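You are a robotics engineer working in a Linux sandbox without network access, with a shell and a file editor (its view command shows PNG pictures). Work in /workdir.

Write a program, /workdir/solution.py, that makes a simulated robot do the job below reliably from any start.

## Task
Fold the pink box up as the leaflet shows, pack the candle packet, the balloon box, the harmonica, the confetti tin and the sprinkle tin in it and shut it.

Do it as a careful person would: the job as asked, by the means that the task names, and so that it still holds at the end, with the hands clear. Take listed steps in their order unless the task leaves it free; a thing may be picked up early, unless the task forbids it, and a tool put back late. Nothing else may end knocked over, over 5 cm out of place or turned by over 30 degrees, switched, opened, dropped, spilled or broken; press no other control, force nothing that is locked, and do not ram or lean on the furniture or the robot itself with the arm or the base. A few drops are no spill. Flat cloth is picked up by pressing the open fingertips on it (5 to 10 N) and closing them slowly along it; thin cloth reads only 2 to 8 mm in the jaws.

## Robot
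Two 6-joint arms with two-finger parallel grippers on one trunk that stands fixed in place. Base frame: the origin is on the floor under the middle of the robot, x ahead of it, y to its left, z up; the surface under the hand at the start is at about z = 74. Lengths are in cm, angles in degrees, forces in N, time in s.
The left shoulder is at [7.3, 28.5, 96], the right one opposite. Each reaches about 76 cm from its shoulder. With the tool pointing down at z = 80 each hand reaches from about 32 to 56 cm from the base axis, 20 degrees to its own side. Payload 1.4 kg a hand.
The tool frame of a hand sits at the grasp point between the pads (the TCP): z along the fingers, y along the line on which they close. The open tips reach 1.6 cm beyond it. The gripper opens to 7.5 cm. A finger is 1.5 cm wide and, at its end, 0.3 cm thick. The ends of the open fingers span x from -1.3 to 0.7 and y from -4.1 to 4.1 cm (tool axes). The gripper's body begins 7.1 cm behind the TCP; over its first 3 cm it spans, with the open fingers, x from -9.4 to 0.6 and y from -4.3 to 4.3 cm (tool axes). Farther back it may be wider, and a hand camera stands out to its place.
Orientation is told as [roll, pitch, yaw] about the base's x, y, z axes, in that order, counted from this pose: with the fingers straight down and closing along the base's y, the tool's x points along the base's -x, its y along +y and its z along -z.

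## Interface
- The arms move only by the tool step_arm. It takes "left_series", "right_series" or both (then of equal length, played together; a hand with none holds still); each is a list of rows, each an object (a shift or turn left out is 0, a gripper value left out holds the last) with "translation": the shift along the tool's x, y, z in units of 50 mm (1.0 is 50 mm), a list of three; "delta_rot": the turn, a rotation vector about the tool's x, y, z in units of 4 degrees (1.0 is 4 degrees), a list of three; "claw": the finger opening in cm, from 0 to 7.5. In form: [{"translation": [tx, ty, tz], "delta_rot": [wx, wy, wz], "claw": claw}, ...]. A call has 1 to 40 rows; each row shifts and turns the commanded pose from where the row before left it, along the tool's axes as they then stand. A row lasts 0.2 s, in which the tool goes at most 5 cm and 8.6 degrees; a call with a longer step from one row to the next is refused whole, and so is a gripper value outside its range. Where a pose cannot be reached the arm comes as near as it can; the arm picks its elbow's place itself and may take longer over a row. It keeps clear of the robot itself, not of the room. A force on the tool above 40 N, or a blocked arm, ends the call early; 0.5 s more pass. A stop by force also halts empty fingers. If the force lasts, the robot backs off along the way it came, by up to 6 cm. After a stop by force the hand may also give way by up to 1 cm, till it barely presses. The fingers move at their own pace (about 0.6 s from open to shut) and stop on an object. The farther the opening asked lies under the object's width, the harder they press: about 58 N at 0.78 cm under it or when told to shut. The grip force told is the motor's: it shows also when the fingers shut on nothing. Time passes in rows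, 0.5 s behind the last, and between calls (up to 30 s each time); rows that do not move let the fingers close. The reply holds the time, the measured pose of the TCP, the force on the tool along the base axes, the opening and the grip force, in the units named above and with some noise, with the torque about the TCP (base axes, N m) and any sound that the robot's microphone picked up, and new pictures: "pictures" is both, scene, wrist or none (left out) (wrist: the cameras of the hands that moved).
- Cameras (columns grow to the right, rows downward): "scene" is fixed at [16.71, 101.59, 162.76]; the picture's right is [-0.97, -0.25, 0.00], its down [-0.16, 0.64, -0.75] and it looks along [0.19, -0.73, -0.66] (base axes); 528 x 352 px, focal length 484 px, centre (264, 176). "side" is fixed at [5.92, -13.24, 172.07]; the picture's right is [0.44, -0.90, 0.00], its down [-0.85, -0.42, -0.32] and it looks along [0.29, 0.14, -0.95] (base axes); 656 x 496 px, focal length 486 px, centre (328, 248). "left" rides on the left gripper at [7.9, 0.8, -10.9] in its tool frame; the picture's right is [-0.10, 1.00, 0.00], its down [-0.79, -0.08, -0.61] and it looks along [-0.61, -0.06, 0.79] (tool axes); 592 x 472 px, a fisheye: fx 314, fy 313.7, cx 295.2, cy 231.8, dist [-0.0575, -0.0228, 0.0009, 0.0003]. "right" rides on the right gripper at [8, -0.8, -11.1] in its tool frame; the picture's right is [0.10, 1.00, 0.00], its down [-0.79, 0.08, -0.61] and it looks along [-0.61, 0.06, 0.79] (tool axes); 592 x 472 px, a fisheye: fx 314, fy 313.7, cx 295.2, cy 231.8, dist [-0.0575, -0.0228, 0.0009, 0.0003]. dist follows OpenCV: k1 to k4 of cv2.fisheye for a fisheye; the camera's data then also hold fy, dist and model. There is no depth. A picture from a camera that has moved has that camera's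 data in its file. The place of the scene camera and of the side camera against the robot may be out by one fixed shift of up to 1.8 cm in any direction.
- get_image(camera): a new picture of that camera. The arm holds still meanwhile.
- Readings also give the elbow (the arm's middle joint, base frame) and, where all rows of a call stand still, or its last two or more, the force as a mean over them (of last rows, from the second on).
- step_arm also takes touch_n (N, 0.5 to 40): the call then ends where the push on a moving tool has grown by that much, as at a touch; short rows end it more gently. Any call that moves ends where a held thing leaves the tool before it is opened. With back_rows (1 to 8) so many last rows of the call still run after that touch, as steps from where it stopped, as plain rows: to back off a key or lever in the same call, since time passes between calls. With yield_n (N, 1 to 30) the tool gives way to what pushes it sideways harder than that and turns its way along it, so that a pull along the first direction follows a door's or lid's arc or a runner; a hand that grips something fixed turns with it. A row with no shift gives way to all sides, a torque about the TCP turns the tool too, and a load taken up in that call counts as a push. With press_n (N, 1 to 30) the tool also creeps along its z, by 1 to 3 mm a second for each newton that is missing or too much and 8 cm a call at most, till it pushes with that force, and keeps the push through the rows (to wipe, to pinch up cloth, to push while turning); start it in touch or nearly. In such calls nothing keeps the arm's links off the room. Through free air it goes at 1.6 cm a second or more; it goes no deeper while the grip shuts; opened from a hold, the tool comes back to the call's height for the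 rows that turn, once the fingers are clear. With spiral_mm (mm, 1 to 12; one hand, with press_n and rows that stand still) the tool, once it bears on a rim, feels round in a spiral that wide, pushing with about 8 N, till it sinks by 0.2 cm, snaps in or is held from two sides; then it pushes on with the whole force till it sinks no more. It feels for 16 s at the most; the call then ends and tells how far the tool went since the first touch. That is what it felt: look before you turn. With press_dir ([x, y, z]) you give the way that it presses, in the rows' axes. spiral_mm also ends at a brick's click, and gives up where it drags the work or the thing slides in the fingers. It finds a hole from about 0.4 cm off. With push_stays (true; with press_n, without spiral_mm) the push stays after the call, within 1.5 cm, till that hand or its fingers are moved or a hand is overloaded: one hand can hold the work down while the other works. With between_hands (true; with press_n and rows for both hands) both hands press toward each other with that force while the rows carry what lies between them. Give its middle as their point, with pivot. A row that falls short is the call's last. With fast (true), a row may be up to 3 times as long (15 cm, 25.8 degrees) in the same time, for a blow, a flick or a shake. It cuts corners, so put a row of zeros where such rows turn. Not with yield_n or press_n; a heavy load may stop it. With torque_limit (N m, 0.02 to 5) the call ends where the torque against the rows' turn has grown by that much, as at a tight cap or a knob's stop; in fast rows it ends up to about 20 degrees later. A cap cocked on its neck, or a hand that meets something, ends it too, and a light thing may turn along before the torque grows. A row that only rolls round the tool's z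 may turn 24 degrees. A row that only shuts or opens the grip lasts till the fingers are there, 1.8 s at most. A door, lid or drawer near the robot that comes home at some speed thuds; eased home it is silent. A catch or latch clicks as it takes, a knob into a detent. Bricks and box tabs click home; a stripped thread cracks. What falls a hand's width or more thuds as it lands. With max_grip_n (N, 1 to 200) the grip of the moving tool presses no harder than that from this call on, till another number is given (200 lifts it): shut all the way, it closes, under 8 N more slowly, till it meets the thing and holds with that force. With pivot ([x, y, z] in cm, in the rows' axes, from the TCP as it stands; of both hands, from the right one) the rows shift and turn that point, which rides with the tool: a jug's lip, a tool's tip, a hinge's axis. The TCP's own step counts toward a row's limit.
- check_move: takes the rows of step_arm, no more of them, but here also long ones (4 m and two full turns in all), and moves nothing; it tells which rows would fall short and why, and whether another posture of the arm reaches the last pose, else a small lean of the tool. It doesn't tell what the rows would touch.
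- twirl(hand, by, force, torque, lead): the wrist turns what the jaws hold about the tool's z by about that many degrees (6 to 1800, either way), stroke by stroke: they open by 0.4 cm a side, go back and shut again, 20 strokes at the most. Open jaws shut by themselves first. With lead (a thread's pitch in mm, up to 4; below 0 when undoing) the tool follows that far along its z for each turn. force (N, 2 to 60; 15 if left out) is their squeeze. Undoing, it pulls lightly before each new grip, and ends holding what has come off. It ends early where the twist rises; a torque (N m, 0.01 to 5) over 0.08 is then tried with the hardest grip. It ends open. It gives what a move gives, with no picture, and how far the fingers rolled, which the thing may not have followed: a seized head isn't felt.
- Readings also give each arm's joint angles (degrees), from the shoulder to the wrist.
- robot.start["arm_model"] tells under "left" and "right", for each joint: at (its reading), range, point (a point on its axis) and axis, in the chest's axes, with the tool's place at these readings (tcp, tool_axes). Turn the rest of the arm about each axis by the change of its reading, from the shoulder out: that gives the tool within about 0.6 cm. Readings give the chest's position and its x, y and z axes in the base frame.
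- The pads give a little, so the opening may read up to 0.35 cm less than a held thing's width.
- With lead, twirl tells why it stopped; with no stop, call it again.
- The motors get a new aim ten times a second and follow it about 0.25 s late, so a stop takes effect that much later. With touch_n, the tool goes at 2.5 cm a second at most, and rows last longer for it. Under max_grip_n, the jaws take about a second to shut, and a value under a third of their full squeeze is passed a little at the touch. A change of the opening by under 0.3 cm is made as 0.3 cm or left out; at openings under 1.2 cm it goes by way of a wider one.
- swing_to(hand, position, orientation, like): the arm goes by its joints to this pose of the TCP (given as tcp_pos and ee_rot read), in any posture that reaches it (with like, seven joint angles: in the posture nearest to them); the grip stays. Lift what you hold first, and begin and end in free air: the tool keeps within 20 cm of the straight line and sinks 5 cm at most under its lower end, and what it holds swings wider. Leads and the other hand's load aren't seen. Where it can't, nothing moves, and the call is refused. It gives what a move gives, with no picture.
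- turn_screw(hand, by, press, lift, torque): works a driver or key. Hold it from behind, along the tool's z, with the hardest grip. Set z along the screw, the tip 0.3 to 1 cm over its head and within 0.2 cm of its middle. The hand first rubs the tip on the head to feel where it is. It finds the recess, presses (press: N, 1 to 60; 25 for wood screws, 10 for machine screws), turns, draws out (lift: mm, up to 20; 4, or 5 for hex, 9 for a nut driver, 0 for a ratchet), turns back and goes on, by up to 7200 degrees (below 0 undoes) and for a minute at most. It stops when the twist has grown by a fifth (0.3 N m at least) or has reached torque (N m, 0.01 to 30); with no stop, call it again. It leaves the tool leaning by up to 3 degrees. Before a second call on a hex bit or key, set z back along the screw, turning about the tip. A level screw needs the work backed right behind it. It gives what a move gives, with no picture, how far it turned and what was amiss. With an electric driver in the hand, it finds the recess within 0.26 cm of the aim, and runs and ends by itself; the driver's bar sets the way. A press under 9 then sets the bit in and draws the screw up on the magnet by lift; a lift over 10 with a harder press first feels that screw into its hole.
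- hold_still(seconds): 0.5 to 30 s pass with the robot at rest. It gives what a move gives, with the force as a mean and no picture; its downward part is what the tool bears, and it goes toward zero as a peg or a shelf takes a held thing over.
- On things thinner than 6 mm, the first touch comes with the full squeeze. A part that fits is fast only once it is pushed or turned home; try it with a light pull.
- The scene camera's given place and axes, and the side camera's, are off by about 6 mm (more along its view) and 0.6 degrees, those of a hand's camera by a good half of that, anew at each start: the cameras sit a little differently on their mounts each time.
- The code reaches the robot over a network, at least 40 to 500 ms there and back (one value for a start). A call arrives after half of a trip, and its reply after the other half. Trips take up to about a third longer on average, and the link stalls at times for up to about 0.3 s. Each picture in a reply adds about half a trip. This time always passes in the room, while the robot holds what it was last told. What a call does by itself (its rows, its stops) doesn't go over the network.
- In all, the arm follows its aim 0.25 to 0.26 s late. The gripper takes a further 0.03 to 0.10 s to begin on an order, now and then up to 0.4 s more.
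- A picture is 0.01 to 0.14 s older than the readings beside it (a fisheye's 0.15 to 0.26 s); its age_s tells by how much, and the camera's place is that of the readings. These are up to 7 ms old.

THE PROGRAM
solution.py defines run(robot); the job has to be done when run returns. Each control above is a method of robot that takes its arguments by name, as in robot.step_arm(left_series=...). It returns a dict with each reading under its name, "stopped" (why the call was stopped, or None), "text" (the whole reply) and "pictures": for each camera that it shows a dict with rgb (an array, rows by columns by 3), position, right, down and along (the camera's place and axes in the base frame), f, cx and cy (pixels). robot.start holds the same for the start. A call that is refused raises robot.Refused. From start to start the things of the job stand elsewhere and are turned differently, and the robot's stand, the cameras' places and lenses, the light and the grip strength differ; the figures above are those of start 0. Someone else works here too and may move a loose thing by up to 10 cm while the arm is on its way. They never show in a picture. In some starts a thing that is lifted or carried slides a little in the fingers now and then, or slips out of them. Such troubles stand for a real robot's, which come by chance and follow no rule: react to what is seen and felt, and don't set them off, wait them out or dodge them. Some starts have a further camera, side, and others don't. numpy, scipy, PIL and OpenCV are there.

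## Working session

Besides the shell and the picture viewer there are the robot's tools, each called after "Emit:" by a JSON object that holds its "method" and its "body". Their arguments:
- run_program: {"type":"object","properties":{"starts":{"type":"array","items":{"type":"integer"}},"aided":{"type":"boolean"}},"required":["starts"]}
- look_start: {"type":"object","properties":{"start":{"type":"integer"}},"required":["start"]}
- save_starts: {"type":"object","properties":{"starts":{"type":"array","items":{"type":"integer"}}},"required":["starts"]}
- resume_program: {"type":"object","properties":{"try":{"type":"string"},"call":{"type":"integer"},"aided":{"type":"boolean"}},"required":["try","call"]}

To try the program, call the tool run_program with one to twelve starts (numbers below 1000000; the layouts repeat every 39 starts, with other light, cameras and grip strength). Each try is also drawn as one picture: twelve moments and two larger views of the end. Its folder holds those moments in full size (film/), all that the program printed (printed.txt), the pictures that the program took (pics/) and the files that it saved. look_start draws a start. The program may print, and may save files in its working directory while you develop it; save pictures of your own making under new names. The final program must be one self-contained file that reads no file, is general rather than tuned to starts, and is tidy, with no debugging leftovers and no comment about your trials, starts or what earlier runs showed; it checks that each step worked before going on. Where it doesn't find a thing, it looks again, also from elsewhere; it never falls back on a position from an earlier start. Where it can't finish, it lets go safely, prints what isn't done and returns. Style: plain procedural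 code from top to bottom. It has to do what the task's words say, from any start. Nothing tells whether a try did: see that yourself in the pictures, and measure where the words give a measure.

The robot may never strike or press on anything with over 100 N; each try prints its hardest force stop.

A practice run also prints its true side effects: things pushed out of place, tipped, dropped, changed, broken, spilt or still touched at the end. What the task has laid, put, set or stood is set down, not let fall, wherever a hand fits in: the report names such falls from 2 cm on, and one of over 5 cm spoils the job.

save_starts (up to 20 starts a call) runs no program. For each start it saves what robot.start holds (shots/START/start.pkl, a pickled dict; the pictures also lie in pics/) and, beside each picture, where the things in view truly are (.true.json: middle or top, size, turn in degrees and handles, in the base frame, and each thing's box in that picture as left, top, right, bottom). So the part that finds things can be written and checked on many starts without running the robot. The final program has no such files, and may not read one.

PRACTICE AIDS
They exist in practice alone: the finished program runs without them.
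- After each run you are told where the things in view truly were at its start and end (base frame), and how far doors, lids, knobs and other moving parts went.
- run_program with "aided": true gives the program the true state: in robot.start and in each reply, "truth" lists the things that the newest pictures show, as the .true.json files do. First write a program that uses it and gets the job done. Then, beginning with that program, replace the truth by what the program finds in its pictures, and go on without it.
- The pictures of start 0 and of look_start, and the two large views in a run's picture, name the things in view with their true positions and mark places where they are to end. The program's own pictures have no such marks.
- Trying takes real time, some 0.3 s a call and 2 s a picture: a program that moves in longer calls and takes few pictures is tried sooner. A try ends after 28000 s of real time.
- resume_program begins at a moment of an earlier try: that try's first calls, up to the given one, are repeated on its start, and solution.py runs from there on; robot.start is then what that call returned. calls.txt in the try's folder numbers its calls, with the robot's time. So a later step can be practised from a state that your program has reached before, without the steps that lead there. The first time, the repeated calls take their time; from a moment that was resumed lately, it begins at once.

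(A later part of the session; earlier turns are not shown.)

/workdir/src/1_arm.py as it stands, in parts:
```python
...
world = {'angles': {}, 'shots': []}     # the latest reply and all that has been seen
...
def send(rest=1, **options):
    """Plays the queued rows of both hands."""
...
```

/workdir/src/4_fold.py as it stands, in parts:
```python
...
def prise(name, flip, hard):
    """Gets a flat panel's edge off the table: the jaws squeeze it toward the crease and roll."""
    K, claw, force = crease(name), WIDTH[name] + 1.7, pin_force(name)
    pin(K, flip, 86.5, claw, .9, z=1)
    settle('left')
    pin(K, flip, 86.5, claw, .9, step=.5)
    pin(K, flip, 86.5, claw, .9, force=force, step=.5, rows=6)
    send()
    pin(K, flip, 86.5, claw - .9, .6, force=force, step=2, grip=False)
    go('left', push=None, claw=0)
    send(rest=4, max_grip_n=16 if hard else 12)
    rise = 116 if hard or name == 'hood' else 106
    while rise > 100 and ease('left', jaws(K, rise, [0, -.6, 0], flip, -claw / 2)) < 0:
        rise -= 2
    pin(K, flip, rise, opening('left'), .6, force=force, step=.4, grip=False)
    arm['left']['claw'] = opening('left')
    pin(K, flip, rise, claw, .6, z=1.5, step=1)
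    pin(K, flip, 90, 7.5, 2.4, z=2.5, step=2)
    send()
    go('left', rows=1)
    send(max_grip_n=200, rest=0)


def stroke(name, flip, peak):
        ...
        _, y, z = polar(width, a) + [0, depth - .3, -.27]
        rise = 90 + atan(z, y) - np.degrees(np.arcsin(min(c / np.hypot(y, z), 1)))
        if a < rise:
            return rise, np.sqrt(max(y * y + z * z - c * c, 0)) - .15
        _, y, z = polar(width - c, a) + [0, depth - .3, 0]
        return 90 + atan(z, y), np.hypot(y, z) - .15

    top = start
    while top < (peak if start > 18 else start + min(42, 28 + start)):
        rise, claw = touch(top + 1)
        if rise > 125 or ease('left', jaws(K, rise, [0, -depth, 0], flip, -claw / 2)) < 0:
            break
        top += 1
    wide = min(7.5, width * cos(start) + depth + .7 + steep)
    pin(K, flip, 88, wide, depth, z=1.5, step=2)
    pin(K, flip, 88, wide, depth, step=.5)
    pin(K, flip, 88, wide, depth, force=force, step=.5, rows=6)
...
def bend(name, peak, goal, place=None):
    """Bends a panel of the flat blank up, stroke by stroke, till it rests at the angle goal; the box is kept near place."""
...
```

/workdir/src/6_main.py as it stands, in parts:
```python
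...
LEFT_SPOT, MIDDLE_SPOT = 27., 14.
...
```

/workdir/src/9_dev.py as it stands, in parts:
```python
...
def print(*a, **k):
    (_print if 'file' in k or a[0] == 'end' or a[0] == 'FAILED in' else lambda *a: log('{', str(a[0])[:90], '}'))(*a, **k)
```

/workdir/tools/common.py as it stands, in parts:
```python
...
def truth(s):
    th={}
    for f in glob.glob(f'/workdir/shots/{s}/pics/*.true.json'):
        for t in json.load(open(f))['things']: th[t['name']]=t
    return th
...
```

```bash
cd /workdir && cat src/6_main.py src/9_dev.py tools/build.py tools/tr.sh tools/dry2.py
```

```text
# ---------------------------------------------------------------- the job

LEFT_SPOT, MIDDLE_SPOT = 27., 14.


def prepare():
    begin()
    find_blank()
    aside('right')
    survey('left')
    survey('right')


def raise_sides():
    first = max(('sideL', 'sideR'), key=lambda name: bending_ease(name, best_flip(name)) + 2 * (name == 'sideL'))
    if bending_ease(first, best_flip(first)) < 16:
        bend(first, 110, 29)
        bring(float(np.clip(world['box'][0, 3], world['lane'], 44)), LEFT_SPOT)
    bend(first, 110, 53)
    if first == 'sideL':
        bend('sideR', 110, 53, (min(world['lane'], 39), LEFT_SPOT))
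    else:
        bend('sideL', 110, 53, (world['lane'], LEFT_SPOT))


def fold_front_ears():
    bring(world['lane'], LEFT_SPOT)
    for end in 'LR':
        insist('folding a front ear', lambda: angle('front ear' + end) > 55, lambda: sweep_ear(end))


def crease_hood():
    bend('hood', 110, 45, (world['lane'], LEFT_SPOT))


def close_front():
    bring(min(world['lane'], 40), MIDDLE_SPOT)
    world['places'].append(world['box'])
    survey('left', VIEWS[1:4])
    survey('right')
    insist('locking the front wall', lambda: angle('inner') > 80 and angle('top') > 85, lock_front, tries=1)


def crease_lid():
    for name, peak, goal in (('flap', 112, 60), ('wingL', 160, 87), ('wingR', 160, 87)):
        bend(name, peak, goal, (world['lane'], MIDDLE_SPOT))


def raise_back():
    bring(min(world['lane'], 40), MIDDLE_SPOT)
    aside('left')
    press_ridge()
    for end in 'RL':
        insist('folding a back ear', lambda: angle('back ear' + end) > 85, lambda: tuck_ear(end))
    lift_off('right', 5)
    out = press_floor()
    lift_lid()
    stand_lid()
    go('right', rows=2)
    go('right', out, step=1.5)
    send()


def shut():
    shut_lid()
    for hand in HANDS:
        aside(hand)


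STEPS = [prepare, raise_sides, fold_front_ears, crease_hood, close_front, crease_lid, raise_back, shut]


def run(the_robot):
    global robot
    robot = the_robot
    try:
        for step in STEPS:
            step()
    except (Trouble, Unfinished) as why:
        recover()
        print(f'Not done: {why}')


# ================================================================ DEV ONLY
import pickle, os, time, traceback
np.set_printoptions(precision=1, suppress=True, linewidth=200, legacy='1.25')
NAME = {'sideL': 'left side', 'sideR': 'right side', 'front earL': 'left front ear', 'front earR': 'right front ear', 'back earL': 'left back ear',
        'back earR': 'right back ear', 'front': 'front wall', 'top': 'wall top', 'inner': 'inner wall', 'back': 'back wall', 'lid': 'lid',
        'flap': 'lid flap', 'wingL': 'left lid wing', 'wingR': 'right lid wing'}
SHORT = {n: n.replace('front ear', 'fe').replace('back ear', 'be').replace('side', 's').replace('wing', 'w').replace('front', 'fr').replace('inner', 'in') for n in NAME}


class Rec:
    def __init__(s, r):
        s.r, s.start, s.Refused, s.n, s.f, s.truth = r, r.start, r.Refused, 0, open('log.pkl', 'wb'), r.start.get('truth')

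    def note(s, *what):
        pickle.dump(what, s.f); s.f.flush()

    def __getattr__(s, name):
        def call(**k):
            rep = getattr(s.r, name)(**k); s.n += 1
            if rep.get('pictures'): s.truth = rep.get('truth')
            s.note('call', s.n, name, k, {a: b for a, b in rep.items() if a != 'pictures'})
            if rep.get('heard'): log(f"<{rep['heard']}>")
            if rep.get('stopped'): log(f"<STOP {s.n} {rep['stopped'][:70]}>")
            return rep
        return call


def log(*a):
    print(*a, end=' ', file=LOG, flush=True)


def truth():
    return {t['name'].replace('pink box ', ''): t for t in robot.truth or []}


def true_box():
    b = truth().get('pink box')
    return b and frame(rz(b['yaw']), [*b['centre'][:2], TABLE])


def true_angles():
    t = truth()
    return {n: t[m]['now'] for n, m in NAME.items() if m in t}


def snap(kind, hand, names, picture):
    robot.note(kind, robot.n, hand, names, dict(eye=eye(hand), tool=where(hand), box=world['box'].copy(), angles=dict(world['angles']), claw=opening(hand),
               other=where(other(hand)), other_claw=opening(other(hand)), gauge=world.get('gauge'), truth=robot.truth, lens=arm[hand]['lens'], step=world.get('step')))


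def true_look(hand, *names):
    send()
    picture = take(hand); snap('look', hand, names, picture)
    if true_box() is not None:
        world['box'] = world['gauge'] @ true_box()
    world['angles'].update(true_angles())
    names = [k for m in names for k in (HOOD if m == 'hood' else (m,))]; b = truth().get('pink box')
    log(f"[{robot.n}", *[f"{SHORT[k]}={true_angles()[k]:.0f}" if k in true_angles() else SHORT[k] + '?' for k in names],
        '?' if not b else '@%.0f,%.0f/%.0f' % (*b['centre'][:2], b['yaw']) + (f" tilt{b['tilt']}" if b['tilt'] > 1 else '') + ']')


def true_find_blank():
    world['box'] = true_box(); world['places'] = [world['box']]
    x = world['box'][0, 3]; world['lane'] = float(max(min(x + 3, 40), 37, x - 10.5))


_calibrate = calibrate
def calibrate():
    _calibrate()
    if true_box() is not None: world['gauge'] = world['box'] @ inv(true_box())
    log('c')


def traced(fn):
    def wrap(*a, **k):
        log(fn.__name__ + ('' if not a or not isinstance(a[0], str) else '(' + a[0] + ')')); r = fn(*a, **k)
        if isinstance(r, float): log(f'>{r:.0f}')
        return r
    return wrap


for _n in 'prise stroke carry sweep_ear anchor raise_front stand_near_side stand_far_side roll_hood squeeze_front press_home press_ridge press_floor tuck_ear lift_lid stand_lid push_lid recover swing'.split():
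    if _n in globals(): globals()[_n] = traced(globals()[_n])


def save(name):
    world['now'] = {k: v for k, v in world['now'].items() if k != 'pictures'}
    pickle.dump((arm, world, robot.n), open(name + '.ck', 'wb'))


def restore(path):
    a, w, robot.n = pickle.load(open('/workdir/runs/' + path + '.ck', 'rb'))
    arm.update(a); world.update(w)
    if 'left_tcp_pos' in robot.start: world['now'] = robot.start


def run(the_robot):
    global robot, LOG
    LOG = open('trace.txt', 'w'); robot = Rec(the_robot); steps = STEPS
    names = [s.__name__ for s in STEPS]
    if RESUME:
        restore(RESUME); steps = STEPS[names.index(RESUME.split('/')[1]) + 1:]
    try:
        for step in steps:
            world['step'] = step.__name__; log(f'\n{step.__name__.upper()} {robot.n}:'); step(); send(); save(step.__name__)
            if step.__name__ == UNTIL: break
        print('end', robot.n, {SHORT[k]: round(v) for k, v in world['angles'].items()})
    except (Trouble, Unfinished) as why:
        log('\nFAILED', why, traceback.format_exc().split('\n')[-8:-2:2]); print('FAILED in', world['step'], robot.n, str(why)[:100])
        if not DRY: recover()
DRY = False
_print = print
def print(*a, **k):
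    (_print if 'file' in k or a[0] == 'end' or a[0] == 'FAILED in' else lambda *a: log('{', str(a[0])[:90], '}'))(*a, **k)
"""build.py [final] [resume=RUN/STEP] [until=STEP] [true=look,find_blank] [extra=file]"""
import sys,glob
o=dict(a.split('=') if '=' in a else (a,1) for a in sys.argv[1:])
s=''.join(open(f).read() for f in sorted(glob.glob('/workdir/src/[1-8]_*.py')))
if 'final' not in o:
    s+=open('/workdir/src/9_dev.py').read()+f"RESUME={o.get('resume')!r};UNTIL={o.get('until')!r}\n"
    for n in filter(None,o.get('true','').split(',')): s+=f'{n}=true_{n}\n'
    if 'extra' in o: s+=open(o['extra']).read()
open('/workdir/solution.py','w').write(s)
#!/bin/bash
# tr.sh RUN [pattern]: traces of all starts of a run
for d in /workdir/runs/$1_*; do echo "== ${d##*/}"; grep -E "${2:-.}" $d/trace.txt | sed -E 's/( recover)+/ recover/g; s/ c( c)+/ c+/g' | cut -c1-${3:-1500}; done
"""Kinematics-only dry run of the dev build: dry2.py START..."""
import sys,os,types;sys.path.insert(0,'/workdir/tools');os.chdir('/workdir/tmp')
import numpy as np,common
def one(s):
    M=types.ModuleType('sol');exec(compile(open('/workdir/solution.py').read(),'solution.py','exec'),M.__dict__);M.DRY=True
    st=common.start(s);st['truth']=list(common.truth(s).values());A,W=M.arm,M.world
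    class Fake:
        Refused=KeyError;start=st
        def reply(f):
            r={'stopped':None}
            for h in M.HANDS:
                q=M.joints_of(h,A[h]['aim'])-A[h]['offset'];T=M.pose_of(h,q)
                r.update({h+'_tcp_pos':T[:3,3],h+'_ee_rot':M.Rotation.from_matrix(T[:3,:3]@M.DOWN).as_euler('xyz',degrees=True),h+'_joint angles':np.insert(q,2,0),h+'_grip_width':max(A[h]['claw'],.2),h+'_contact_force':[0,0,0],h+'_grasp_force':10})
            return r
        def step_arm(f,**k):
            for h in M.HANDS:
                for r in k.get(h+'_series',[]): assert np.linalg.norm(r['translation'])<1 and np.linalg.norm(r['delta_rot'])<2.14,r
            return f.reply()
        def swing_to(f,**k): return f.reply()
        def hold_still(f,**k): return f.reply()
        def get_image(f,camera): return {'pictures':{camera:st['pictures'][camera]}}
    go0=M.go
    def go(h,*a,**k):
        q0=M.joints_of(h,A[h]['aim']);go0(h,*a,**k);q1=M.joints_of(h,A[h]['aim']);bad={}
        for t in(.25,.5,.75,1):
            q=q0+(q1-q0)*t;b=M.balls(h,q)
            for n,v in(('arms',M.clearance(h,q)-1),('table',(b[:-2,2]-M.RADII[:-2]).min()-74),('body',(b[7:,0]-M.RADII[7:]).min()-17),('margin',M.margin(q)-3)):
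                if v<bad.get(n,0): bad[n]=round(float(v),1)
        if M.margin(q1+A[h]['sag'])<0: bad['cmd']=1
        if bad: M.log('!!',h[0],sys._getframe(1).f_code.co_name,bad)
    M.go=go;G=W['angles']
    M.look=lambda h,*n:M.send()
    M.fit_camera=lambda p,c:(c,[],np.zeros(0))
    def after(n,fn):
        f=getattr(M,n)
        def w(*a,**k): r=f(*a,**k);fn(r,*a);return r
        setattr(M,n,w)
    key=lambda n:'top' if n=='hood' else n
    after('prise',lambda r,n,*a:G.update({key(n):7}))
    after('stroke',lambda r,n,*a:(G.update({key(n):.55*(r-10)+(12 if r>111 else 0)-(15 if r>150 and G[key(n)]<55 else 0)+8*(n=='hood')}),M.log(len(A['left']['rows']))))
    after('sweep_ear',lambda r,e:G.update({'front ear'+e:70}));after('tuck_ear',lambda r,e:G.update({'back ear'+e:92}))
    after('raise_front',lambda r:G.update(front=88));after('stand_far_side',lambda r:G.update(sideL=76,sideR=76))
    after('squeeze_front',lambda r:G.update(front=90,top=90,inner=90,sideL=90,sideR=90));after('lift_lid',lambda r:G.update(back=28));after('stand_lid',lambda r:G.update(back=45,lid=10))
    if os.path.exists('/workdir/tools/dry_more.py'): exec(open('/workdir/tools/dry_more.py').read(),dict(locals(),**globals()))
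    M.run(Fake());print(s,open('trace.txt').read())
for s in sys.argv[1:]: one(int(s))
```

```bash
cd /workdir && ls dev tools && grep -n "def ratchet" -A48 dev/fold.py | head -130
```

```text
dev:
__pycache__
box.py
core.py
fold.py
kin.py
rec.py
vis0.py

tools:
avg.py
build.py
coll.py
coll2.py
coll3.py
common.py
dry.py
dry2.py
forces.py
geo.py
kin_check.py
lag.py
lg.py
maps.py
mont.py
reach_front.py
stiff.py
summ.py
t1.py
t2.py
t3.py
t4.py
t5.py
t6.py
t7.py
tips.py
tr.sh
136:def ratchet(n,h='left',N=24,goal=24,d=3.):
137-    W=WIDTH[n];K=hinge(n);flip=max((1,-1),key=lambda f:min(ease(h,jaws(K,e,[0,-2,0],f)) for e in(88,115)))
138-    def P(e,w,d,z=.07,N=N,lat=0,claw=-1,**k):
139-        go(h,jaws(K,e,[0,-d,z],flip,-w/2),push=K[:3,:3]@[0,-lat,-N],point=tip(flip,-w/2),claw=w if claw==-1 else claw,**k)
140-    hop(h,jaws(K,87,[0,-.9,1],flip,-W/2-.85),claw=W+1.7);send(pictures='wrist')
141-    for k in range(7):
142-        follow();K=hinge(n);th=ang(n)
143-        if th>goal: return flip
144-        if th<4:
145-            P(86.5,W+1.7,.9,1,N=0,step=1);send();settle(h);P(86.5,W+1.7,.9,N=0,step=.5);P(86.5,W+1.7,.9,step=.5,rows=4);send()
146-            print(put(inv(K)@where(h),tip(flip,-W/2-.85)),end='')
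147-            P(86.5,W+.8,.6,step=2,claw=0);send(rest=5,max_grip_n=12 if th<3 else 16);state('sq',n,h=h)
148-            w=S['now'][h+'_grip_width'];e=106 if th<3 and n!='hood' else 116;P(e,w,.6,step=.4,claw=None);send();state('top',n,h=h)
149-            P(e,W+1.7,.6,1.5,N=0,step=1);send(max_grip_n=200);state('open',n,h=h);print();continue
150-        o=W*np.sin(np.radians(th));w=min(7.5,W+d+.7);P(88,w,d,1.5,N=0,step=2);P(88,w,d,N=0,step=.5);P(88,w,d,step=.5,rows=4)
151-        P(88,d-.45+W*np.cos(np.radians(th)),d,step=.5,rows=2,lat=3)
152-        for a in th+np.array([.35,.7,1])*min(42,28+th):
153-            v=polar(W,a)[1:]+[d-.3,-.27];D=np.linalg.norm(v);w=np.sqrt(D*D-o*o)-.15;phi=np.degrees(np.arctan2(v[1],v[0])-np.arcsin(o/D))
154-            P(90+phi,w,d,step=.9,lat=4)
155-        send();state('top',n,h=h)
156-        P(90+phi,7.5,d,step=.9,rows=4);P(90,7.5,d,1.5,N=0,step=1);send();state('open',n,h=h);print()
157-    follow();return flip
158-
159-
160-def overfold(n,steps,h='left',N=8,x=0,e=None,r=.8,deep=None):
161-    W=WIDTH[n];K=hinge(n);th=ang(n);e=e or min(90,th+28);root=np.array([x,0,0])+(polar(.67,35) if n=='hood' else 0);W-=.67*(n=='hood')
162-    flip,lean=pick(h,lambda f,l:[jaws(K,a,root+polar(r,a),f,0,l) for a in(e,90,max(steps))]+[jaws(K,e,root+polar(W+3,e),f,0,l)]);print(flip,lean)
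163-    J=lambda e,p,y=0:jaws(K,e,p+root,flip,y,lean)
164-    w=W*np.sin(np.radians(e-th))+1.6
165-    hop(h,J(e,polar(W+1.5,e,-.7),-w/2),claw=w);go(h,J(e,polar(r+.3,e,-.7),-w/2),step=1.2);send();settle(h)
166-    go(h,J(e,polar(r+.2,e,-.3),-.8),claw=1.6,step=.4);go(h,J(e,polar(r,e)),claw=0);wait(h,2);send();state('shut',n,h=h)
167-    for a in steps:
168-        for b in np.linspace(e,a,3)[1:]: go(h,J(b,polar(r,b)),push=[0,0,-N],step=1.2)
169-        e=a;send();D=inv(K)@where(h);state(a,n,h=h);print(round(np.degrees(np.arctan2(-D[2,2],-D[1,2]))),put(D,tip(flip)),K[:3,:3].T@S['now'][h+'_contact_force'])
170-    back=deep or max(70,.55*(e-10))
171-    for b in np.linspace(e,back,4)[1:]: go(h,J(b,polar(r,b)),step=1.5)
172-    go(h,claw=2.);wait(h,2)
173-    if deep:
174-        go(h,jaws(K,deep,[x,0,.15],flip,0,lean),push=[0,0,-8],step=.4);go(h,push=[0,0,-8],claw=0);wait(h,2);send();state('deep',n,h=h)
175-        go(h,J(80,polar(.5,80)),claw=3,step=.5)
176-    go(h,J(back,polar(W+2,back)),step=1.2);send(pictures='wrist');state('rest',n,h=h);print();follow()
177-
178-
179-def lift_front(h='right',x=0,N=22,f=-1,l=30):
180-    K=crease('front')@frame(p=[-x,0,0]);dz=.85*np.sin(np.radians(abs(l)));extra=np.zeros(6)
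181-    def P(tag,e,y,z,F,w=7.5,side=1,gain=.6,**k):
182-        go(h,jaws(K,e,np.r_[0,y,z]+polar(dz,e),f,side*w/2,l),push=K[:3,:3]@[0,-F[0],F[1]],point=tip(f,side*w/2),claw=w,step=.6,more=extra,**k)
183-        if tag: send();extra[:]+=gain*lack(h);state(tag,*ROLL,h=h);print((K[:3,:3].T@miss(h))[1:],(K[:3,:3].T@S['now'][h+'_contact_force']).round(0)[1:])
184-    hop(h,jaws(K,58,np.r_[0,7.4,1.]+polar(dz,58),f,3.75,l),claw=7.5);P('',58,5.6,.25,(0,0));send(pictures='wrist');settle(h)
```

```bash
cd /workdir && grep -n "def stroke" -A40 dev/*.py | head -100; tools/tr.sh 095 | sed -E 's/ @[-0-9,\/]+\]/]/g' | cut -c1-900
```

```text
dev/fold.py:262:def stroke(n,flip,peak,h='left',N=24,d=3.,most=34):
dev/fold.py-263-    W=WIDTH[n];K=hinge(n);th=ang(n);o=W*np.sin(np.radians(th));w=min(7.5,W+d+.7)
dev/fold.py-264-    def P(e,w,z=.07,N=N,lat=0,**k): go(h,jaws(K,e,[0,-d,z],flip,-w/2),push=K[:3,:3]@[0,-lat,-N],point=tip(flip,-w/2),claw=w,**k)
dev/fold.py-265-    def touch(a):
dev/fold.py-266-        v=polar(W,a)[1:]+[d-.3,-.27];D=np.linalg.norm(v)
dev/fold.py-267-        return np.degrees(np.arctan2(v[1],v[0])-np.arcsin(min(o/D,1))),np.sqrt(max(D*D-o*o,0))-.15
dev/fold.py-268-    top=max(a for a in np.arange(th,peak+.1,1.) if touch(a)[0]<=most)
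dev/fold.py-269-    P(88,w,1.5,N=0,step=2);P(88,w,N=0,step=.5);P(88,w,step=.5,rows=4);P(88,d-.45+W*np.cos(np.radians(th)),step=.5,rows=2,lat=3)
dev/fold.py-270-    for a in np.linspace(th,top,5)[1:]: phi,w=touch(a);P(90+phi,w,step=.9,lat=4)
dev/fold.py-271-    send();state('top%d'%top,n,h=h)
dev/fold.py-272-    P(90+phi,7.5,step=.9,rows=4);P(90,7.5,1.5,N=0,step=1);send();state('open',n,h=h);print();follow();return top
dev/fold.py-273-
dev/fold.py-274-def ang_now(n): return truth().get(NAME[n],{}).get('now',999)
dev/fold.py-275-
dev/fold.py-276-def swing(h,K,pose,point,goal,force,skew=lambda a:0,show=(),most=14,stride=18):
dev/fold.py-277-    """Pushes a panel round its crease; pose(a) puts the finger on it at angle a, and the push grows while the panel lags."""
dev/fold.py-278-    arm=lambda T:put(inv(K)@T,point)[1:]
dev/fold.py-279-    grid=np.arange(goal-160,goal+40,5.);table=np.unwrap([np.arctan2(*arm(pose(a))[::-1]) for a in grid]);mid=table[20]
dev/fold.py-280-    now=lambda:float(np.interp((np.arctan2(*arm(where(h))[::-1])-mid+np.pi)%(2*np.pi)-np.pi+mid,table,grid))
dev/fold.py-281-    a=now();push=force/2
dev/fold.py-282-    for k in range(18):
dev/fold.py-283-        b=min(goal,a+(stride if k else stride/2));m=np.degrees(np.interp((a+b)/2,grid,table))
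dev/fold.py-284-        go(h,pose(b),push=K[:3,:3]@polar(-push*np.tan(np.radians(skew(a))),m,-push),point=point,step=.6,rows=4);send(pictures='wrist');a=now();v=arm(where(h))
dev/fold.py-285-        state('%.0f>%.0f r%.1f F%.1f'%(b,a,np.hypot(*v),push),*show,h=h);print(sound())
dev/fold.py-286-        if a>goal-4: return True
dev/fold.py-287-        push=float(np.clip(push+(0 if k else force/2)+np.clip(1.5*np.radians(b-a)*np.hypot(*v),-.7,1.3),0,most))
dev/fold.py-288-    return False
dev/fold.py-289-
dev/fold.py-290-
dev/fold.py-291-def roll_over(n,flip,h='left',N=28,show=2,G=6.5):
dev/fold.py-292-    W=WIDTH[n];K=hinge(n);th=ang(n);d=7.35-W*np.cos(np.radians(th));I=np.array([.2-d,.13])
dev/fold.py-293-    def P(phi,w,z=.07,N=N,lat=0,out=0,**k): go(h,jaws(K,90+phi,[0,out-d,z],flip,-w/2),push=K[:3,:3]@[0,-lat,-N],point=tip(flip,-w/2),claw=w,**k)
dev/fold.py-294-    def touch(a):
dev/fold.py-295-        o=np.interp(a,(th,75,130,175),(max(1,W*np.sin(np.radians(th))),.8,.8,.55))
dev/fold.py-296-        v=polar(W,a,.13)[1:]-I;D=np.linalg.norm(v);phi=np.degrees(np.arctan2(v[1],v[0])-np.arcsin(o/D))
dev/fold.py-297-        if a<90+phi: return phi,np.sqrt(D*D-o*o)
dev/fold.py-298-        v=polar(W-o,a,.13)[1:]-I
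dev/fold.py-299-        return np.degrees(np.arctan2(v[1],v[0])),np.linalg.norm(v)
dev/fold.py-300-    P(-2,7.5,2.5,N=0,out=.7,step=2);P(-2,7.5,.6,N=0,out=.7,step=1);P(-2,7.5,.45,N=0,step=.5);send();settle(h);P(-2,7.5,N=0,step=.5);P(-2,7.5,step=.5,rows=4);w=7.1;P(-2,w,step=.5,rows=2,lat=3)
dev/fold.py-301-    for k,a in enumerate(np.linspace(th,176,16)[1:]):
dev/fold.py-302-        lat=3*np.clip((160-a)/40,0,1);phi,w1=touch(a);w=min(w,w1);P(phi,w,step=2,lat=lat);wait(h)
== 095_start0
PREPARE 0: c+ 
RAISE_SIDES 29: [31 sL=0] [33 sL=0] prise(sideL) [40 sL=4] prise(sideL) [48 sL=10] stroke(sideL) >48 [51 sL=18] stroke(sideL) >60 [54 sL=24] stroke(sideL) >87 [57 sL=37] stroke(sideL) >111 [60 sL=54] carry(sideL) [62 sL=54] [65 sL=54] [67 sR=0] [69 sR=0] prise(sideR) [75 sR=4] stroke(sideR) >37 [78 sR=11] stroke(sideR) >51 [81 sR=19] stroke(sideR) >80 [84 sR=31] stroke(sideR) >99 [87 sR=48] stroke(sideR) >110 [90 sR=64] 
FOLD_FRONT_EARS 91: carry(sideL) [93 sL=54] [96 sL=54] sweep_ear(L) [98 feL=0 sL=54] [102 feL=60 sL=54] sweep_ear(R) [104 feR=-0 sR=64] [108 feR=59 sR=64] 
CREASE_HOOD 108: [110 fr=0 top=-0 in=-0] [112 fr=0 top=-0 in=-0] prise(hood) [118 fr=-0 top=2 in=-1] prise(hood) [127 fr=-0 top=2 in=-1] prise(hood) [133 fr=-0 top=2 in=-1] prise(hood) [142 fr=-0 top=3 in=-1] prise(hood) [148 fr=-0 top=3 in=-1] prise(hood) [155 fr=-0 top=3 in=-1] prise(hood) [164 fr=-0 top=3 in=-1] prise(hood) [173 fr=-0 top=3 in=-1] prise(hood) [181 fr=-0 top=4 in=-1] prise(hood) [190 fr=-0 top=4 in=-1] prise(hood) [199 fr=-0 top=4 in=-1] prise(hood) [207 fr=-0 top=4 in=-1] prise(hood) [216 fr=-0 top=4 in=-1] prise(hood) [225 fr=-0 top=5 in=-1] 
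FAILED folding the hood ['    ~~~~^^^^^^^^^^^^^^^^^^^^^^^^^^^^^^^^^^^^^^^^^^^^^', "    insist(f'folding the {name}', done, action, tries=14)", '  File "solution.py", line 478, in insist'] recover 
== 095_start14
PREPARE 0: c+ 
RAISE_SIDES 29: [31 sL=0] [33 sL=0] prise(sideL) [41 sL=3] prise(sideL) [48 sL=11] stroke(sideL) >50 [51 sL=18] stroke(sideL) >78 [54 sL=34] stroke(sideL) { folding the sideL: the left hand cannot reach its aim } recover [60 sL=33] [62 sL=33] [64 sL=33] stroke(sideL) >104 [67 sL=48] stroke(sideL) >111 [70 sL=59] carry(sideL) [72 sL=59] [75 sL=59] [77 sR=0] [79 sR=0] prise(sideR) [85 sR=3] prise(sideR) [91 sR=10] stroke(sideR) <STOP 92 stopped in row 6 (left hand): the force on the tool passed its limit a> { folding the sideR: stopped in row 6 (left hand): the force on the tool passed its limit at } recover [97 sR=10] [99 sR=10] stroke(sideR) >49 [102 sR=17] stroke(sideR) >59 [105 sR=24] stroke(sideR) >87 [108 sR=32] stroke(sideR) >102 [111 sR=52] stroke(sideR) >110 [114 sR=54] 
FOLD_FRONT_EARS 115: carry(sideL) [117 sL=58] [120 sL=59] sweep_ear(L) [122 feL=0 sL=59] [126 feL=60 sL=59] sweep_ear(R) [128 feR=-0 sR=54] [132 feR=58 sR=54] 
CREASE_HOOD 132: [134 fr=0 top=-0 in=-0] [136 fr=0 top=-0 in=-0] prise(hood) [145 fr=-0 top=2 in=-1] prise(hood) [152 fr=-0 top=2 in=-1] prise(hood) [161 fr=-0 top=3 in=-1] prise(hood) [167 fr=-0 top=3 in=-1] prise(hood) [174 fr=0 top=5 in=-1] prise(hood) [181 fr=-0 top=7 in=-1] stroke(hood) >41 [184 fr=0 top=8 in=-1] stroke(hood) >42 [187 fr=0 top=8 in=-1] stroke(hood) >43 [190 fr=0 top=8 in=-1] stroke(hood) >43 [193 fr=0 top=8 in=-1] stroke(hood) >44 [196 fr=0 top=9 in=-1] stroke(hood) >44 [199 fr=0 top=10 in=-0] stroke(hood) >47 [202 fr=-0 top=12 in=-0] stroke(hood) >51 [205 fr=0 top=13 in=0] 
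FAILED folding the hood ['    ~~~~^^^^^^^^^^^^^^^^^^^^^^^^^^^^^^^^^^^^^^^^^^^^^', "    insist(f'folding the {name}', done, action, tries=14)", '  File "solution.py", line 478, in insist'] recover 
== 095_start23
PREPARE 0: c+ 
RAISE_SIDES 27: [29 sR=0] [31 sR=0] prise(sideR) [38 sR=3] prise(sideR) [47 sR=11] stroke(sideR) >51 [50 sR=21] stroke(sideR) >83 [53 sR=38] stroke(sideR) >111 [56 sR=56] carry(sideR) [58 sR=56] [61 sR=56] [63 sL=0] [65 sL=0] prise(sideL) { folding the sideL: row 5 (row 5: the arm would meet the robot's body; short by 0.8 cm and  } recover [72 sL=0] [74 sL=0] prise(sideL) { folding the sideL: row 5 (row 5: the arm would meet the robot's body; short by 0.7 cm and  } recover [84 sL=0] [86 sL=0] prise(sideL) { folding the sideL: row 5 (row 5: the arm would meet the robot's body; short by 0.8 cm and  } recover [96 sL=0] [98 sL=0] prise(sideL) { folding the sideL: row 4 (row 4: the arm would meet the robot's body; short by 0.3 cm and  } recover [105 sL=0] [107 sL=0] prise(sideL) { folding the sideL: row 5 (row 5: the arm would meet the robot's body; short by 0.7 cm and  } recover [117 sL=0] [
FAILED folding the sideL ['    ~~~~^^^^^^^^^^^^^^^^^^^^^^^^^^^^^^^^^^^^^^^^^^^^^^', "    insist(f'folding the {name}', done, action, tries=14)", '  File "solution.py", line 478, in insist'] recover 
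== 095_start32
PREPARE 0: c+ 
RAISE_SIDES 29: [31 sL=0] [33 sL=0] prise(sideL) [39 sL=3] prise(sideL) [45 sL=11] stroke(sideL) >50 [48 sL=18] stroke(sideL) >79 [51 sL=35] stroke(sideL) >109 [54 sL=54] carry(sideL) [56 sL=54] [59 sL=54] [61 sR=0] [63 sR=0] prise(sideR) [72 sR=4] prise(sideR) [78 sR=11] stroke(sideR) >51 [81 sR=18] stroke(sideR) >79 [84 sR=26] stroke(sideR) <STOP 86 stopped in row 14 (left hand): the force on the tool passed its limit > { folding the sideR: stopped in row 14 (left hand): the force on the tool passed its limit a } recover [91 sR=34] [93 sR=34] stroke(sideR) >106 [96 sR=52] carry(sideL) [99 sL=54] [102 sL=54] [104 sR=52] [106 sR=52] stroke(sideR) >111 [109 sR=57] 
FOLD_FRONT_EARS 110: sweep_ear(L) [112 feL=0 sL=54] [116 feL=59 sL=54] sweep_ear(R) [118 feR=0 sR=57] <STOP 120 stopped in row 16 (left hand): the held thing left the tool; the comma> [123 feR=56 sR=56] 
CREASE_HOOD 123: carry(sideL) [125 sL=54] [128 sL=54] [130 fr=0 top=-0 in=-0] [132 fr=0 top=-0 in=-0] prise(hood) [141 fr=-0 top=1 in=-0] prise(hood) [150 fr=-0 top=3 in=-1] prise(hood) [159 fr=-0 top=3 in=-1] prise(hood) [168 fr=-0 top=4 in=-1] prise(hood) [177 fr=-0 top=4 in=-1] prise(hood) [186 fr=-0 top=4 in=-1] prise(hood) [195 fr=-0 top=4 in=-1] prise(hood) [204 fr=0 top=4 in=-1] prise(hood) [213 fr=-0 top=4 in=-1] prise(hood) [222 fr=-0 top=4 in=-1] prise(hood) [231 fr=-0 top=4 in=-1] prise(hood) [240 fr=-0 top=4 in=-1] prise(hood) [249 fr=-0 top=4 in=-1] prise(hood) [258 fr=-0 top=5 in=-1] 
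FAILED folding the hood ['    ~~~~^^^^^^^^^^^^^^^^^^^^^^^^^^^^^^^^^^^^^^^^^^^^^', "    insist(f'folding the {name}', done, action, tries=14)", '  File "solution.py", line 478, in insist'] recover 
```

```bash
cd /workdir && cat runs/048_start35/printed.txt | cut -c1-400 | head -40; echo ------; cat runs/058_start35/printed.txt | cut -c1-400 | head -20; echo -----; cat runs/049_start35/printed.txt | cut -c1-400 | head -20
```

```text
[ 0.06 -0.71 -0.17][sq front=-0 top=0 inner=-0 w5.1 g12 b0.5,0.2,0.2/1/0] [top front=-0 top=21 inner=14 w4.8 g8 b0.5,0.2,0.2/1/0] [open front=-0 top=5 inner=-1 w6.1 g0 b0.4,0.4,0.2/1/0] 
[top front=-0 top=6 inner=-1 w6.0 g0 b0.4,0.3,0.2/1/0] [open front=0 top=6 inner=-1 w7.5 g0 b0.4,0.5,0.2/1/0] 
[top front=0 top=26 inner=12 w6.2 g0 b0.4,0.4,0.2/1/0] [open front=0 top=7 inner=-1 w7.5 g0 b0.4,0.5,0.2/1/0] 
[top front=0 top=30 inner=13 w6.2 g0 b0.4,0.3,0.2/1/0] [open front=0 top=9 inner=-0 w7.5 g0 b0.3,0.5,0.2/1/0] 
[top front=-0 top=34 inner=13 w5.9 g4 b0.4,0.3,0.2/1/0] [open front=0 top=12 inner=-0 w7.5 g0 b0.4,0.4,0.2/1/0] 
[top front=-0 top=42 inner=13 w5.7 g0 b0.4,0.2,0.2/1/0] [open front=0 top=16 inner=0 w7.5 g0 b0.3,0.4,0.2/1/0] 
[top front=-0 top=47 inner=12 w5.5 g0 b0.4,0.4,0.2/1/0] [open front=0 top=20 inner=0 w7.5 g0 b0.4,0.6,0.2/1/0] 
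CK hood 182 551.3
------
[top79 front=-0 top=66 inner=13 w4.8 g0 b0.4,0.4,0.2/1/0] [open front=0 top=30 inner=0 w7.5 g0 b0.2,1.2,0.2/1/0] 
[top96 front=0 top=91 inner=11 w3.7 g0 b0.4,0.2,0.2/1/0] [open front=0 top=44 inner=1 w7.5 g0 b0.3,1.0,0.2/-0/0] 
[top109 front=2 top=111 inner=3 w2.6 g6 b0.4,0.0,0.2/1/0] [open front=0 top=55 inner=1 w7.5 g0 b0.4,0.4,0.2/1/0] 
CK creased 189 574.4
-----
-1 38
[shut front=2 top=35 inner=9 w0.2 g53 b0.4,1.4,0.2/2/0] [80 front=-0 top=47 inner=30 w0.2 g53 b0.4,1.4,0.2/2/0] 77 [-0.42  0.02  2.73] [0.02 0.7  7.7 ]
[110 front=-0 top=35 inner=72 w0.2 g53 b0.7,1.1,0.2/2/0] 108 [-0.56 -0.73  2.55] [ 0.84 -2.52  8.5 ]
[138 front=-0 top=32 inner=106 w0.2 g53 b1.1,0.1,0.2/1/0] 139 [-0.8  -0.88  1.91] [-1.3  -0.07  7.  ]
[rest front=-0 top=20 inner=53 w2.0 g0 b0.7,-0.2,0.2/1/0] 
CK creased 191 573.2
```

```bash
cd /workdir && ls runs/095_start14/pics | tail -12; sed -n 1,135p dev/fold.py | grep -n "def ang\b\|def ang(\|def hinge\|WIDTH" -A3 | head -40
```

```text
227_left.json
227_left.png
230_left.json
230_left.png
233_left.json
233_left.png
236_left.json
236_left.png
240_left.json
240_left.png
243_left.json
243_left.png
10:def ang(n): return S['ang'].get(n,0.)
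11-def state(tag,*names,h='left'):
12-    t=truth();n=S['now'];b=bpose();names=[k for m in names for k in (('front','top','inner') if m=='hood' else (m,))]
13-    print(f"[{tag}",*[f"{k}={t[NAME[k]]['now']:.0f}" if NAME[k] in t else k+'?' for k in names],f"w{n[h+'_grip_width']:.1f} g{n[h+'_grasp_force']:.0f}",
--
133:WIDTH={'sideL':3.9,'sideR':3.9,'wingL':2.88,'wingR':2.88,'flap':3.0,'inner':3.71,'hood':4.38}
134-ALONG={'wingL':17.5,'wingR':-17.5}
135:def hinge(n): return crease('top' if n=='hood' else n)@frame(p=[ALONG.get(n,0),0,0])
```

```bash
cd /workdir && cat tools/common.py tools/maps.py | head -70; python - <<'E'
import sys;sys.path.insert(0,'tools')
import common
t=common.truth(23)
for k,v in t.items(): print(k,{a:b for a,b in v.items() if a not in('name','box')})
E
```

```text
import json,pickle,glob,numpy as np,cv2
from PIL import Image
def truth(s):
    th={}
    for f in glob.glob(f'/workdir/shots/{s}/pics/*.true.json'):
        for t in json.load(open(f))['things']: th[t['name']]=t
    return th
def start(s): return pickle.load(open(f'/workdir/shots/{s}/start.pkl','rb'))
def project(pic,P):
    P=np.asarray(P,float); d=P-np.array(pic['position'])
    x=d@np.array(pic['right']);y=d@np.array(pic['down']);z=d@np.array(pic['along'])
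    if pic.get('model')=='fisheye':
        r=np.hypot(x,y)+1e-9; t=np.arctan2(r,z); k=pic['dist']
        td=t*(1+k[0]*t**2+k[1]*t**4+k[2]*t**6+k[3]*t**8)
        return np.stack([pic['cx']+pic['f']*td*x/r,pic['cy']+pic['fy']*td*y/r],-1)
    return np.stack([pic['cx']+pic['f']*x/z,pic['cy']+pic['f']*y/z],-1)
def ortho(pic,c,yaw,xr,yr,ppc,z):
    y=np.radians(yaw);R=np.array([[np.cos(y),-np.sin(y)],[np.sin(y),np.cos(y)]])
    u,v=np.meshgrid(np.arange(xr[0],xr[1],1/ppc),np.arange(yr[1],yr[0],-1/ppc))
    p=np.stack([u,v],-1)@R.T+np.array(c[:2])
    P=np.concatenate([p,np.full(u.shape+(1,),z)],-1)
    q=project(pic,P).astype(np.float32)
    return cv2.remap(pic['rgb'],q[...,0],q[...,1],cv2.INTER_CUBIC)
import sys;sys.path.insert(0,'tools')
from common import *
ims=[]
for s in map(int,sys.argv[1:]):
    st=start(s);P=st['pictures']
    a=ortho(P['side'],(0,0),-90,(-75,50),(0,95),3,74);b=ortho(P['scene'],(0,0),-90,(-75,50),(0,95),3,74)
    im=np.where((a.sum(2)==0)[...,None],b,a).copy()
    for x in range(0,100,20): cv2.line(im,(0,(95-x)*3),(375,(95-x)*3),(255,255,0),1) if x in(20,60) else 0
    for y in(-30,30): cv2.circle(im,((75-y)*3,89*3),4,(255,0,0),-1)
    cv2.putText(im,str(s),(5,20),0,.7,(255,255,255),2);ims.append(im)
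Image.fromarray(np.vstack([np.hstack(ims[i:i+4]) for i in range(0,len(ims),4)])).save('tmp/a.png')
pink box {'centre': [33.2, 10.0, 74.1], 'size': [19.3, 13.3, 0.3], 'yaw': -7.0, 'tilt': 0, 'foot_top_z': [74.0, 74.3]}
candle packet {'centre': [20.9, -24.7, 74.8], 'size': [4.0, 7.0, 1.7], 'yaw': 101.0, 'tilt': 0, 'foot_top_z': [74.0, 75.7]}
pink box inside {'top': [33.2, 10.2, 74.3], 'size': [16.6, 9.6], 'yaw': -7.0}
balloon box {'centre': [46.6, -20.2, 74.9], 'size': [4.5, 5.0, 1.8], 'yaw': -77.0, 'tilt': 0, 'foot_top_z': [74.0, 75.8]}
harmonica {'centre': [38.8, -23.8, 74.8], 'size': [7.0, 2.5, 1.7], 'yaw': -105.0, 'tilt': 0, 'foot_top_z': [74.0, 75.7]}
confetti tin {'centre': [36.5, -13.9, 74.8], 'size': [4.4, 4.4, 1.7], 'yaw': -20.0, 'tilt': 0, 'foot_top_z': [74.0, 75.7]}
sprinkle tin {'centre': [28.9, -16.5, 74.9], 'size': [4.0, 4.0, 1.8], 'yaw': -125.0, 'tilt': 0, 'foot_top_z': [74.0, 75.8]}
pink box front wall {'centre': [32.2, 1.5, 74.1], 'moves': 'turns', 'axis': [-0.99, 0.12, 0.0], 'pivot': [32.4, 3.4, 74.1], 'now': -0.0, 'shut_open': [90.0, 0.0]}
pink box wall top {'centre': [31.9, -0.8, 74.1], 'moves': 'turns', 'axis': [-0.99, 0.12, 0.0], 'pivot': [31.9, -0.5, 74.1], 'now': -0.0, 'shut_open': [90.0, 0.0]}
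pink box inner wall {'centre': [31.6, -3.0, 74.1], 'handles': [[31.5, -4.1, 74.1]], 'moves': 'turns', 'axis': [-0.99, 0.12, 0.0], 'pivot': [31.8, -1.1, 74.1], 'now': 0.0, 'shut_open': [90.0, 0.0]}
pink box left front ear {'centre': [20.6, 2.7, 74.1], 'handles': [[21.2, 0.8, 74.1]], 'moves': 'turns', 'axis': [-0.99, 0.12, 0.0], 'pivot': [20.9, 5.2, 74.1], 'now': 0.0, 'shut_open': [90.0, 0.0]}
pink box left side {'centre': [21.7, 11.4, 74.1], 'moves': 'turns', 'axis': [0.12, 0.99, 0.0], 'pivot': [23.6, 11.2, 74.1], 'now': 0.0, 'shut_open': [90.0, 0.0]}
pink box right front ear {'centre': [43.7, -0.1, 74.1], 'handles': [[43.0, -1.8, 74.1]], 'moves': 'turns', 'axis': [-0.99, 0.12, 0.0], 'pivot': [44.0, 2.3, 74.1], 'now': 0.0, 'shut_open': [90.0, 0.0]}
pink box back wall {'centre': [34.3, 18.6, 74.1], 'moves': 'turns', 'axis': [0.99, -0.12, 0.0], 'pivot': [34.0, 16.6, 74.1], 'now': -0.0, 'shut_open': [90.0, 0.0]}
pink box left back ear {'centre': [22.7, 19.9, 74.1], 'handles': [[23.7, 21.4, 74.1]], 'moves': 'turns', 'axis': [0.99, -0.12, 0.0], 'pivot': [22.4, 17.7, 74.1], 'now': 0.0, 'shut_open': [90.0, 0.0]}
pink box right side {'centre': [44.7, 8.6, 74.1], 'moves': 'turns', 'axis': [-0.12, -0.99, 0.0], 'pivot': [42.8, 8.9, 74.1], 'now': 0.0, 'shut_open': [90.0, 0.0]}
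```

```bash
cd /workdir && python - <<'E'
import re
p='src/4_fold.py';s=open(p).read()
s=s.replace("""    rise = 116 if hard or name == 'hood' else 106
""","""    rise = 122 if name == 'hood' else 116 if hard else 106
""")
s=s.replace("send(rest=4, max_grip_n=16 if hard else 12)","send(rest=4, max_grip_n=16 if hard or name == 'hood' else 12)")
s=s.replace("while top < (peak if start > 18 else start + min(42, 28 + start)):","while top < (peak if start > 18 or name == 'hood' else start + min(42, 28 + start)):")
open(p,'w').write(s)
p='src/6_main.py';s=open(p).read()
s=s.replace("bend('sideL', 110, 53, (world['lane'], LEFT_SPOT))","bend('sideL', 110, 53, (max(world['lane'], 39.5), LEFT_SPOT - 3))")
s=s.replace("bend('hood', 110, 45,","bend('hood', 114, 45,")
open(p,'w').write(s)
E
python tools/build.py true=look,find_blank until=close_front && python tools/dry2.py 23 | cut -c1-700
```

```text
end 153 {'sR': 90, 'sL': 90, 'feL': 70, 'feR': 70, 'top': 90, 'fr': 90, 'in': 90}
23 
PREPARE 0: 
RAISE_SIDES 26: prise(sideR) stroke(sideR) 0 stroke(sideR) >60 0 stroke(sideR) >92 0 stroke(sideR) >110 0 carry(sideR) prise(sideL) stroke(sideL) 0 stroke(sideL) >60 0 stroke(sideL) >92 0 stroke(sideL) >110 0 
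FOLD_FRONT_EARS 60: carry(sideL) sweep_ear(L) sweep_ear(R) 
CREASE_HOOD 71: prise(hood) stroke(hood) >62 0 stroke(hood) >105 0 
CLOSE_FRONT 83: carry(sideL) anchor raise_front swing(right) >79 !! l lift_off {'arms': -1.2} stand_near_side stand_far_side roll_hood !! l roll_hood {'arms': -0.0} swing(left) !! l swing {'arms': -0.2} >253 >253 squeeze_front !! l squeeze_front {'arms': -0.2} !! r front_step {'arms': -0.1} !! l lift_off {'arms': -1.0} !! r front_step {'arms': -0.9} !! r front_step {'arms': -0.5} !! r front_step {'arms': -0.2} !! r front_step {'arms': -0.0} press_home 
```

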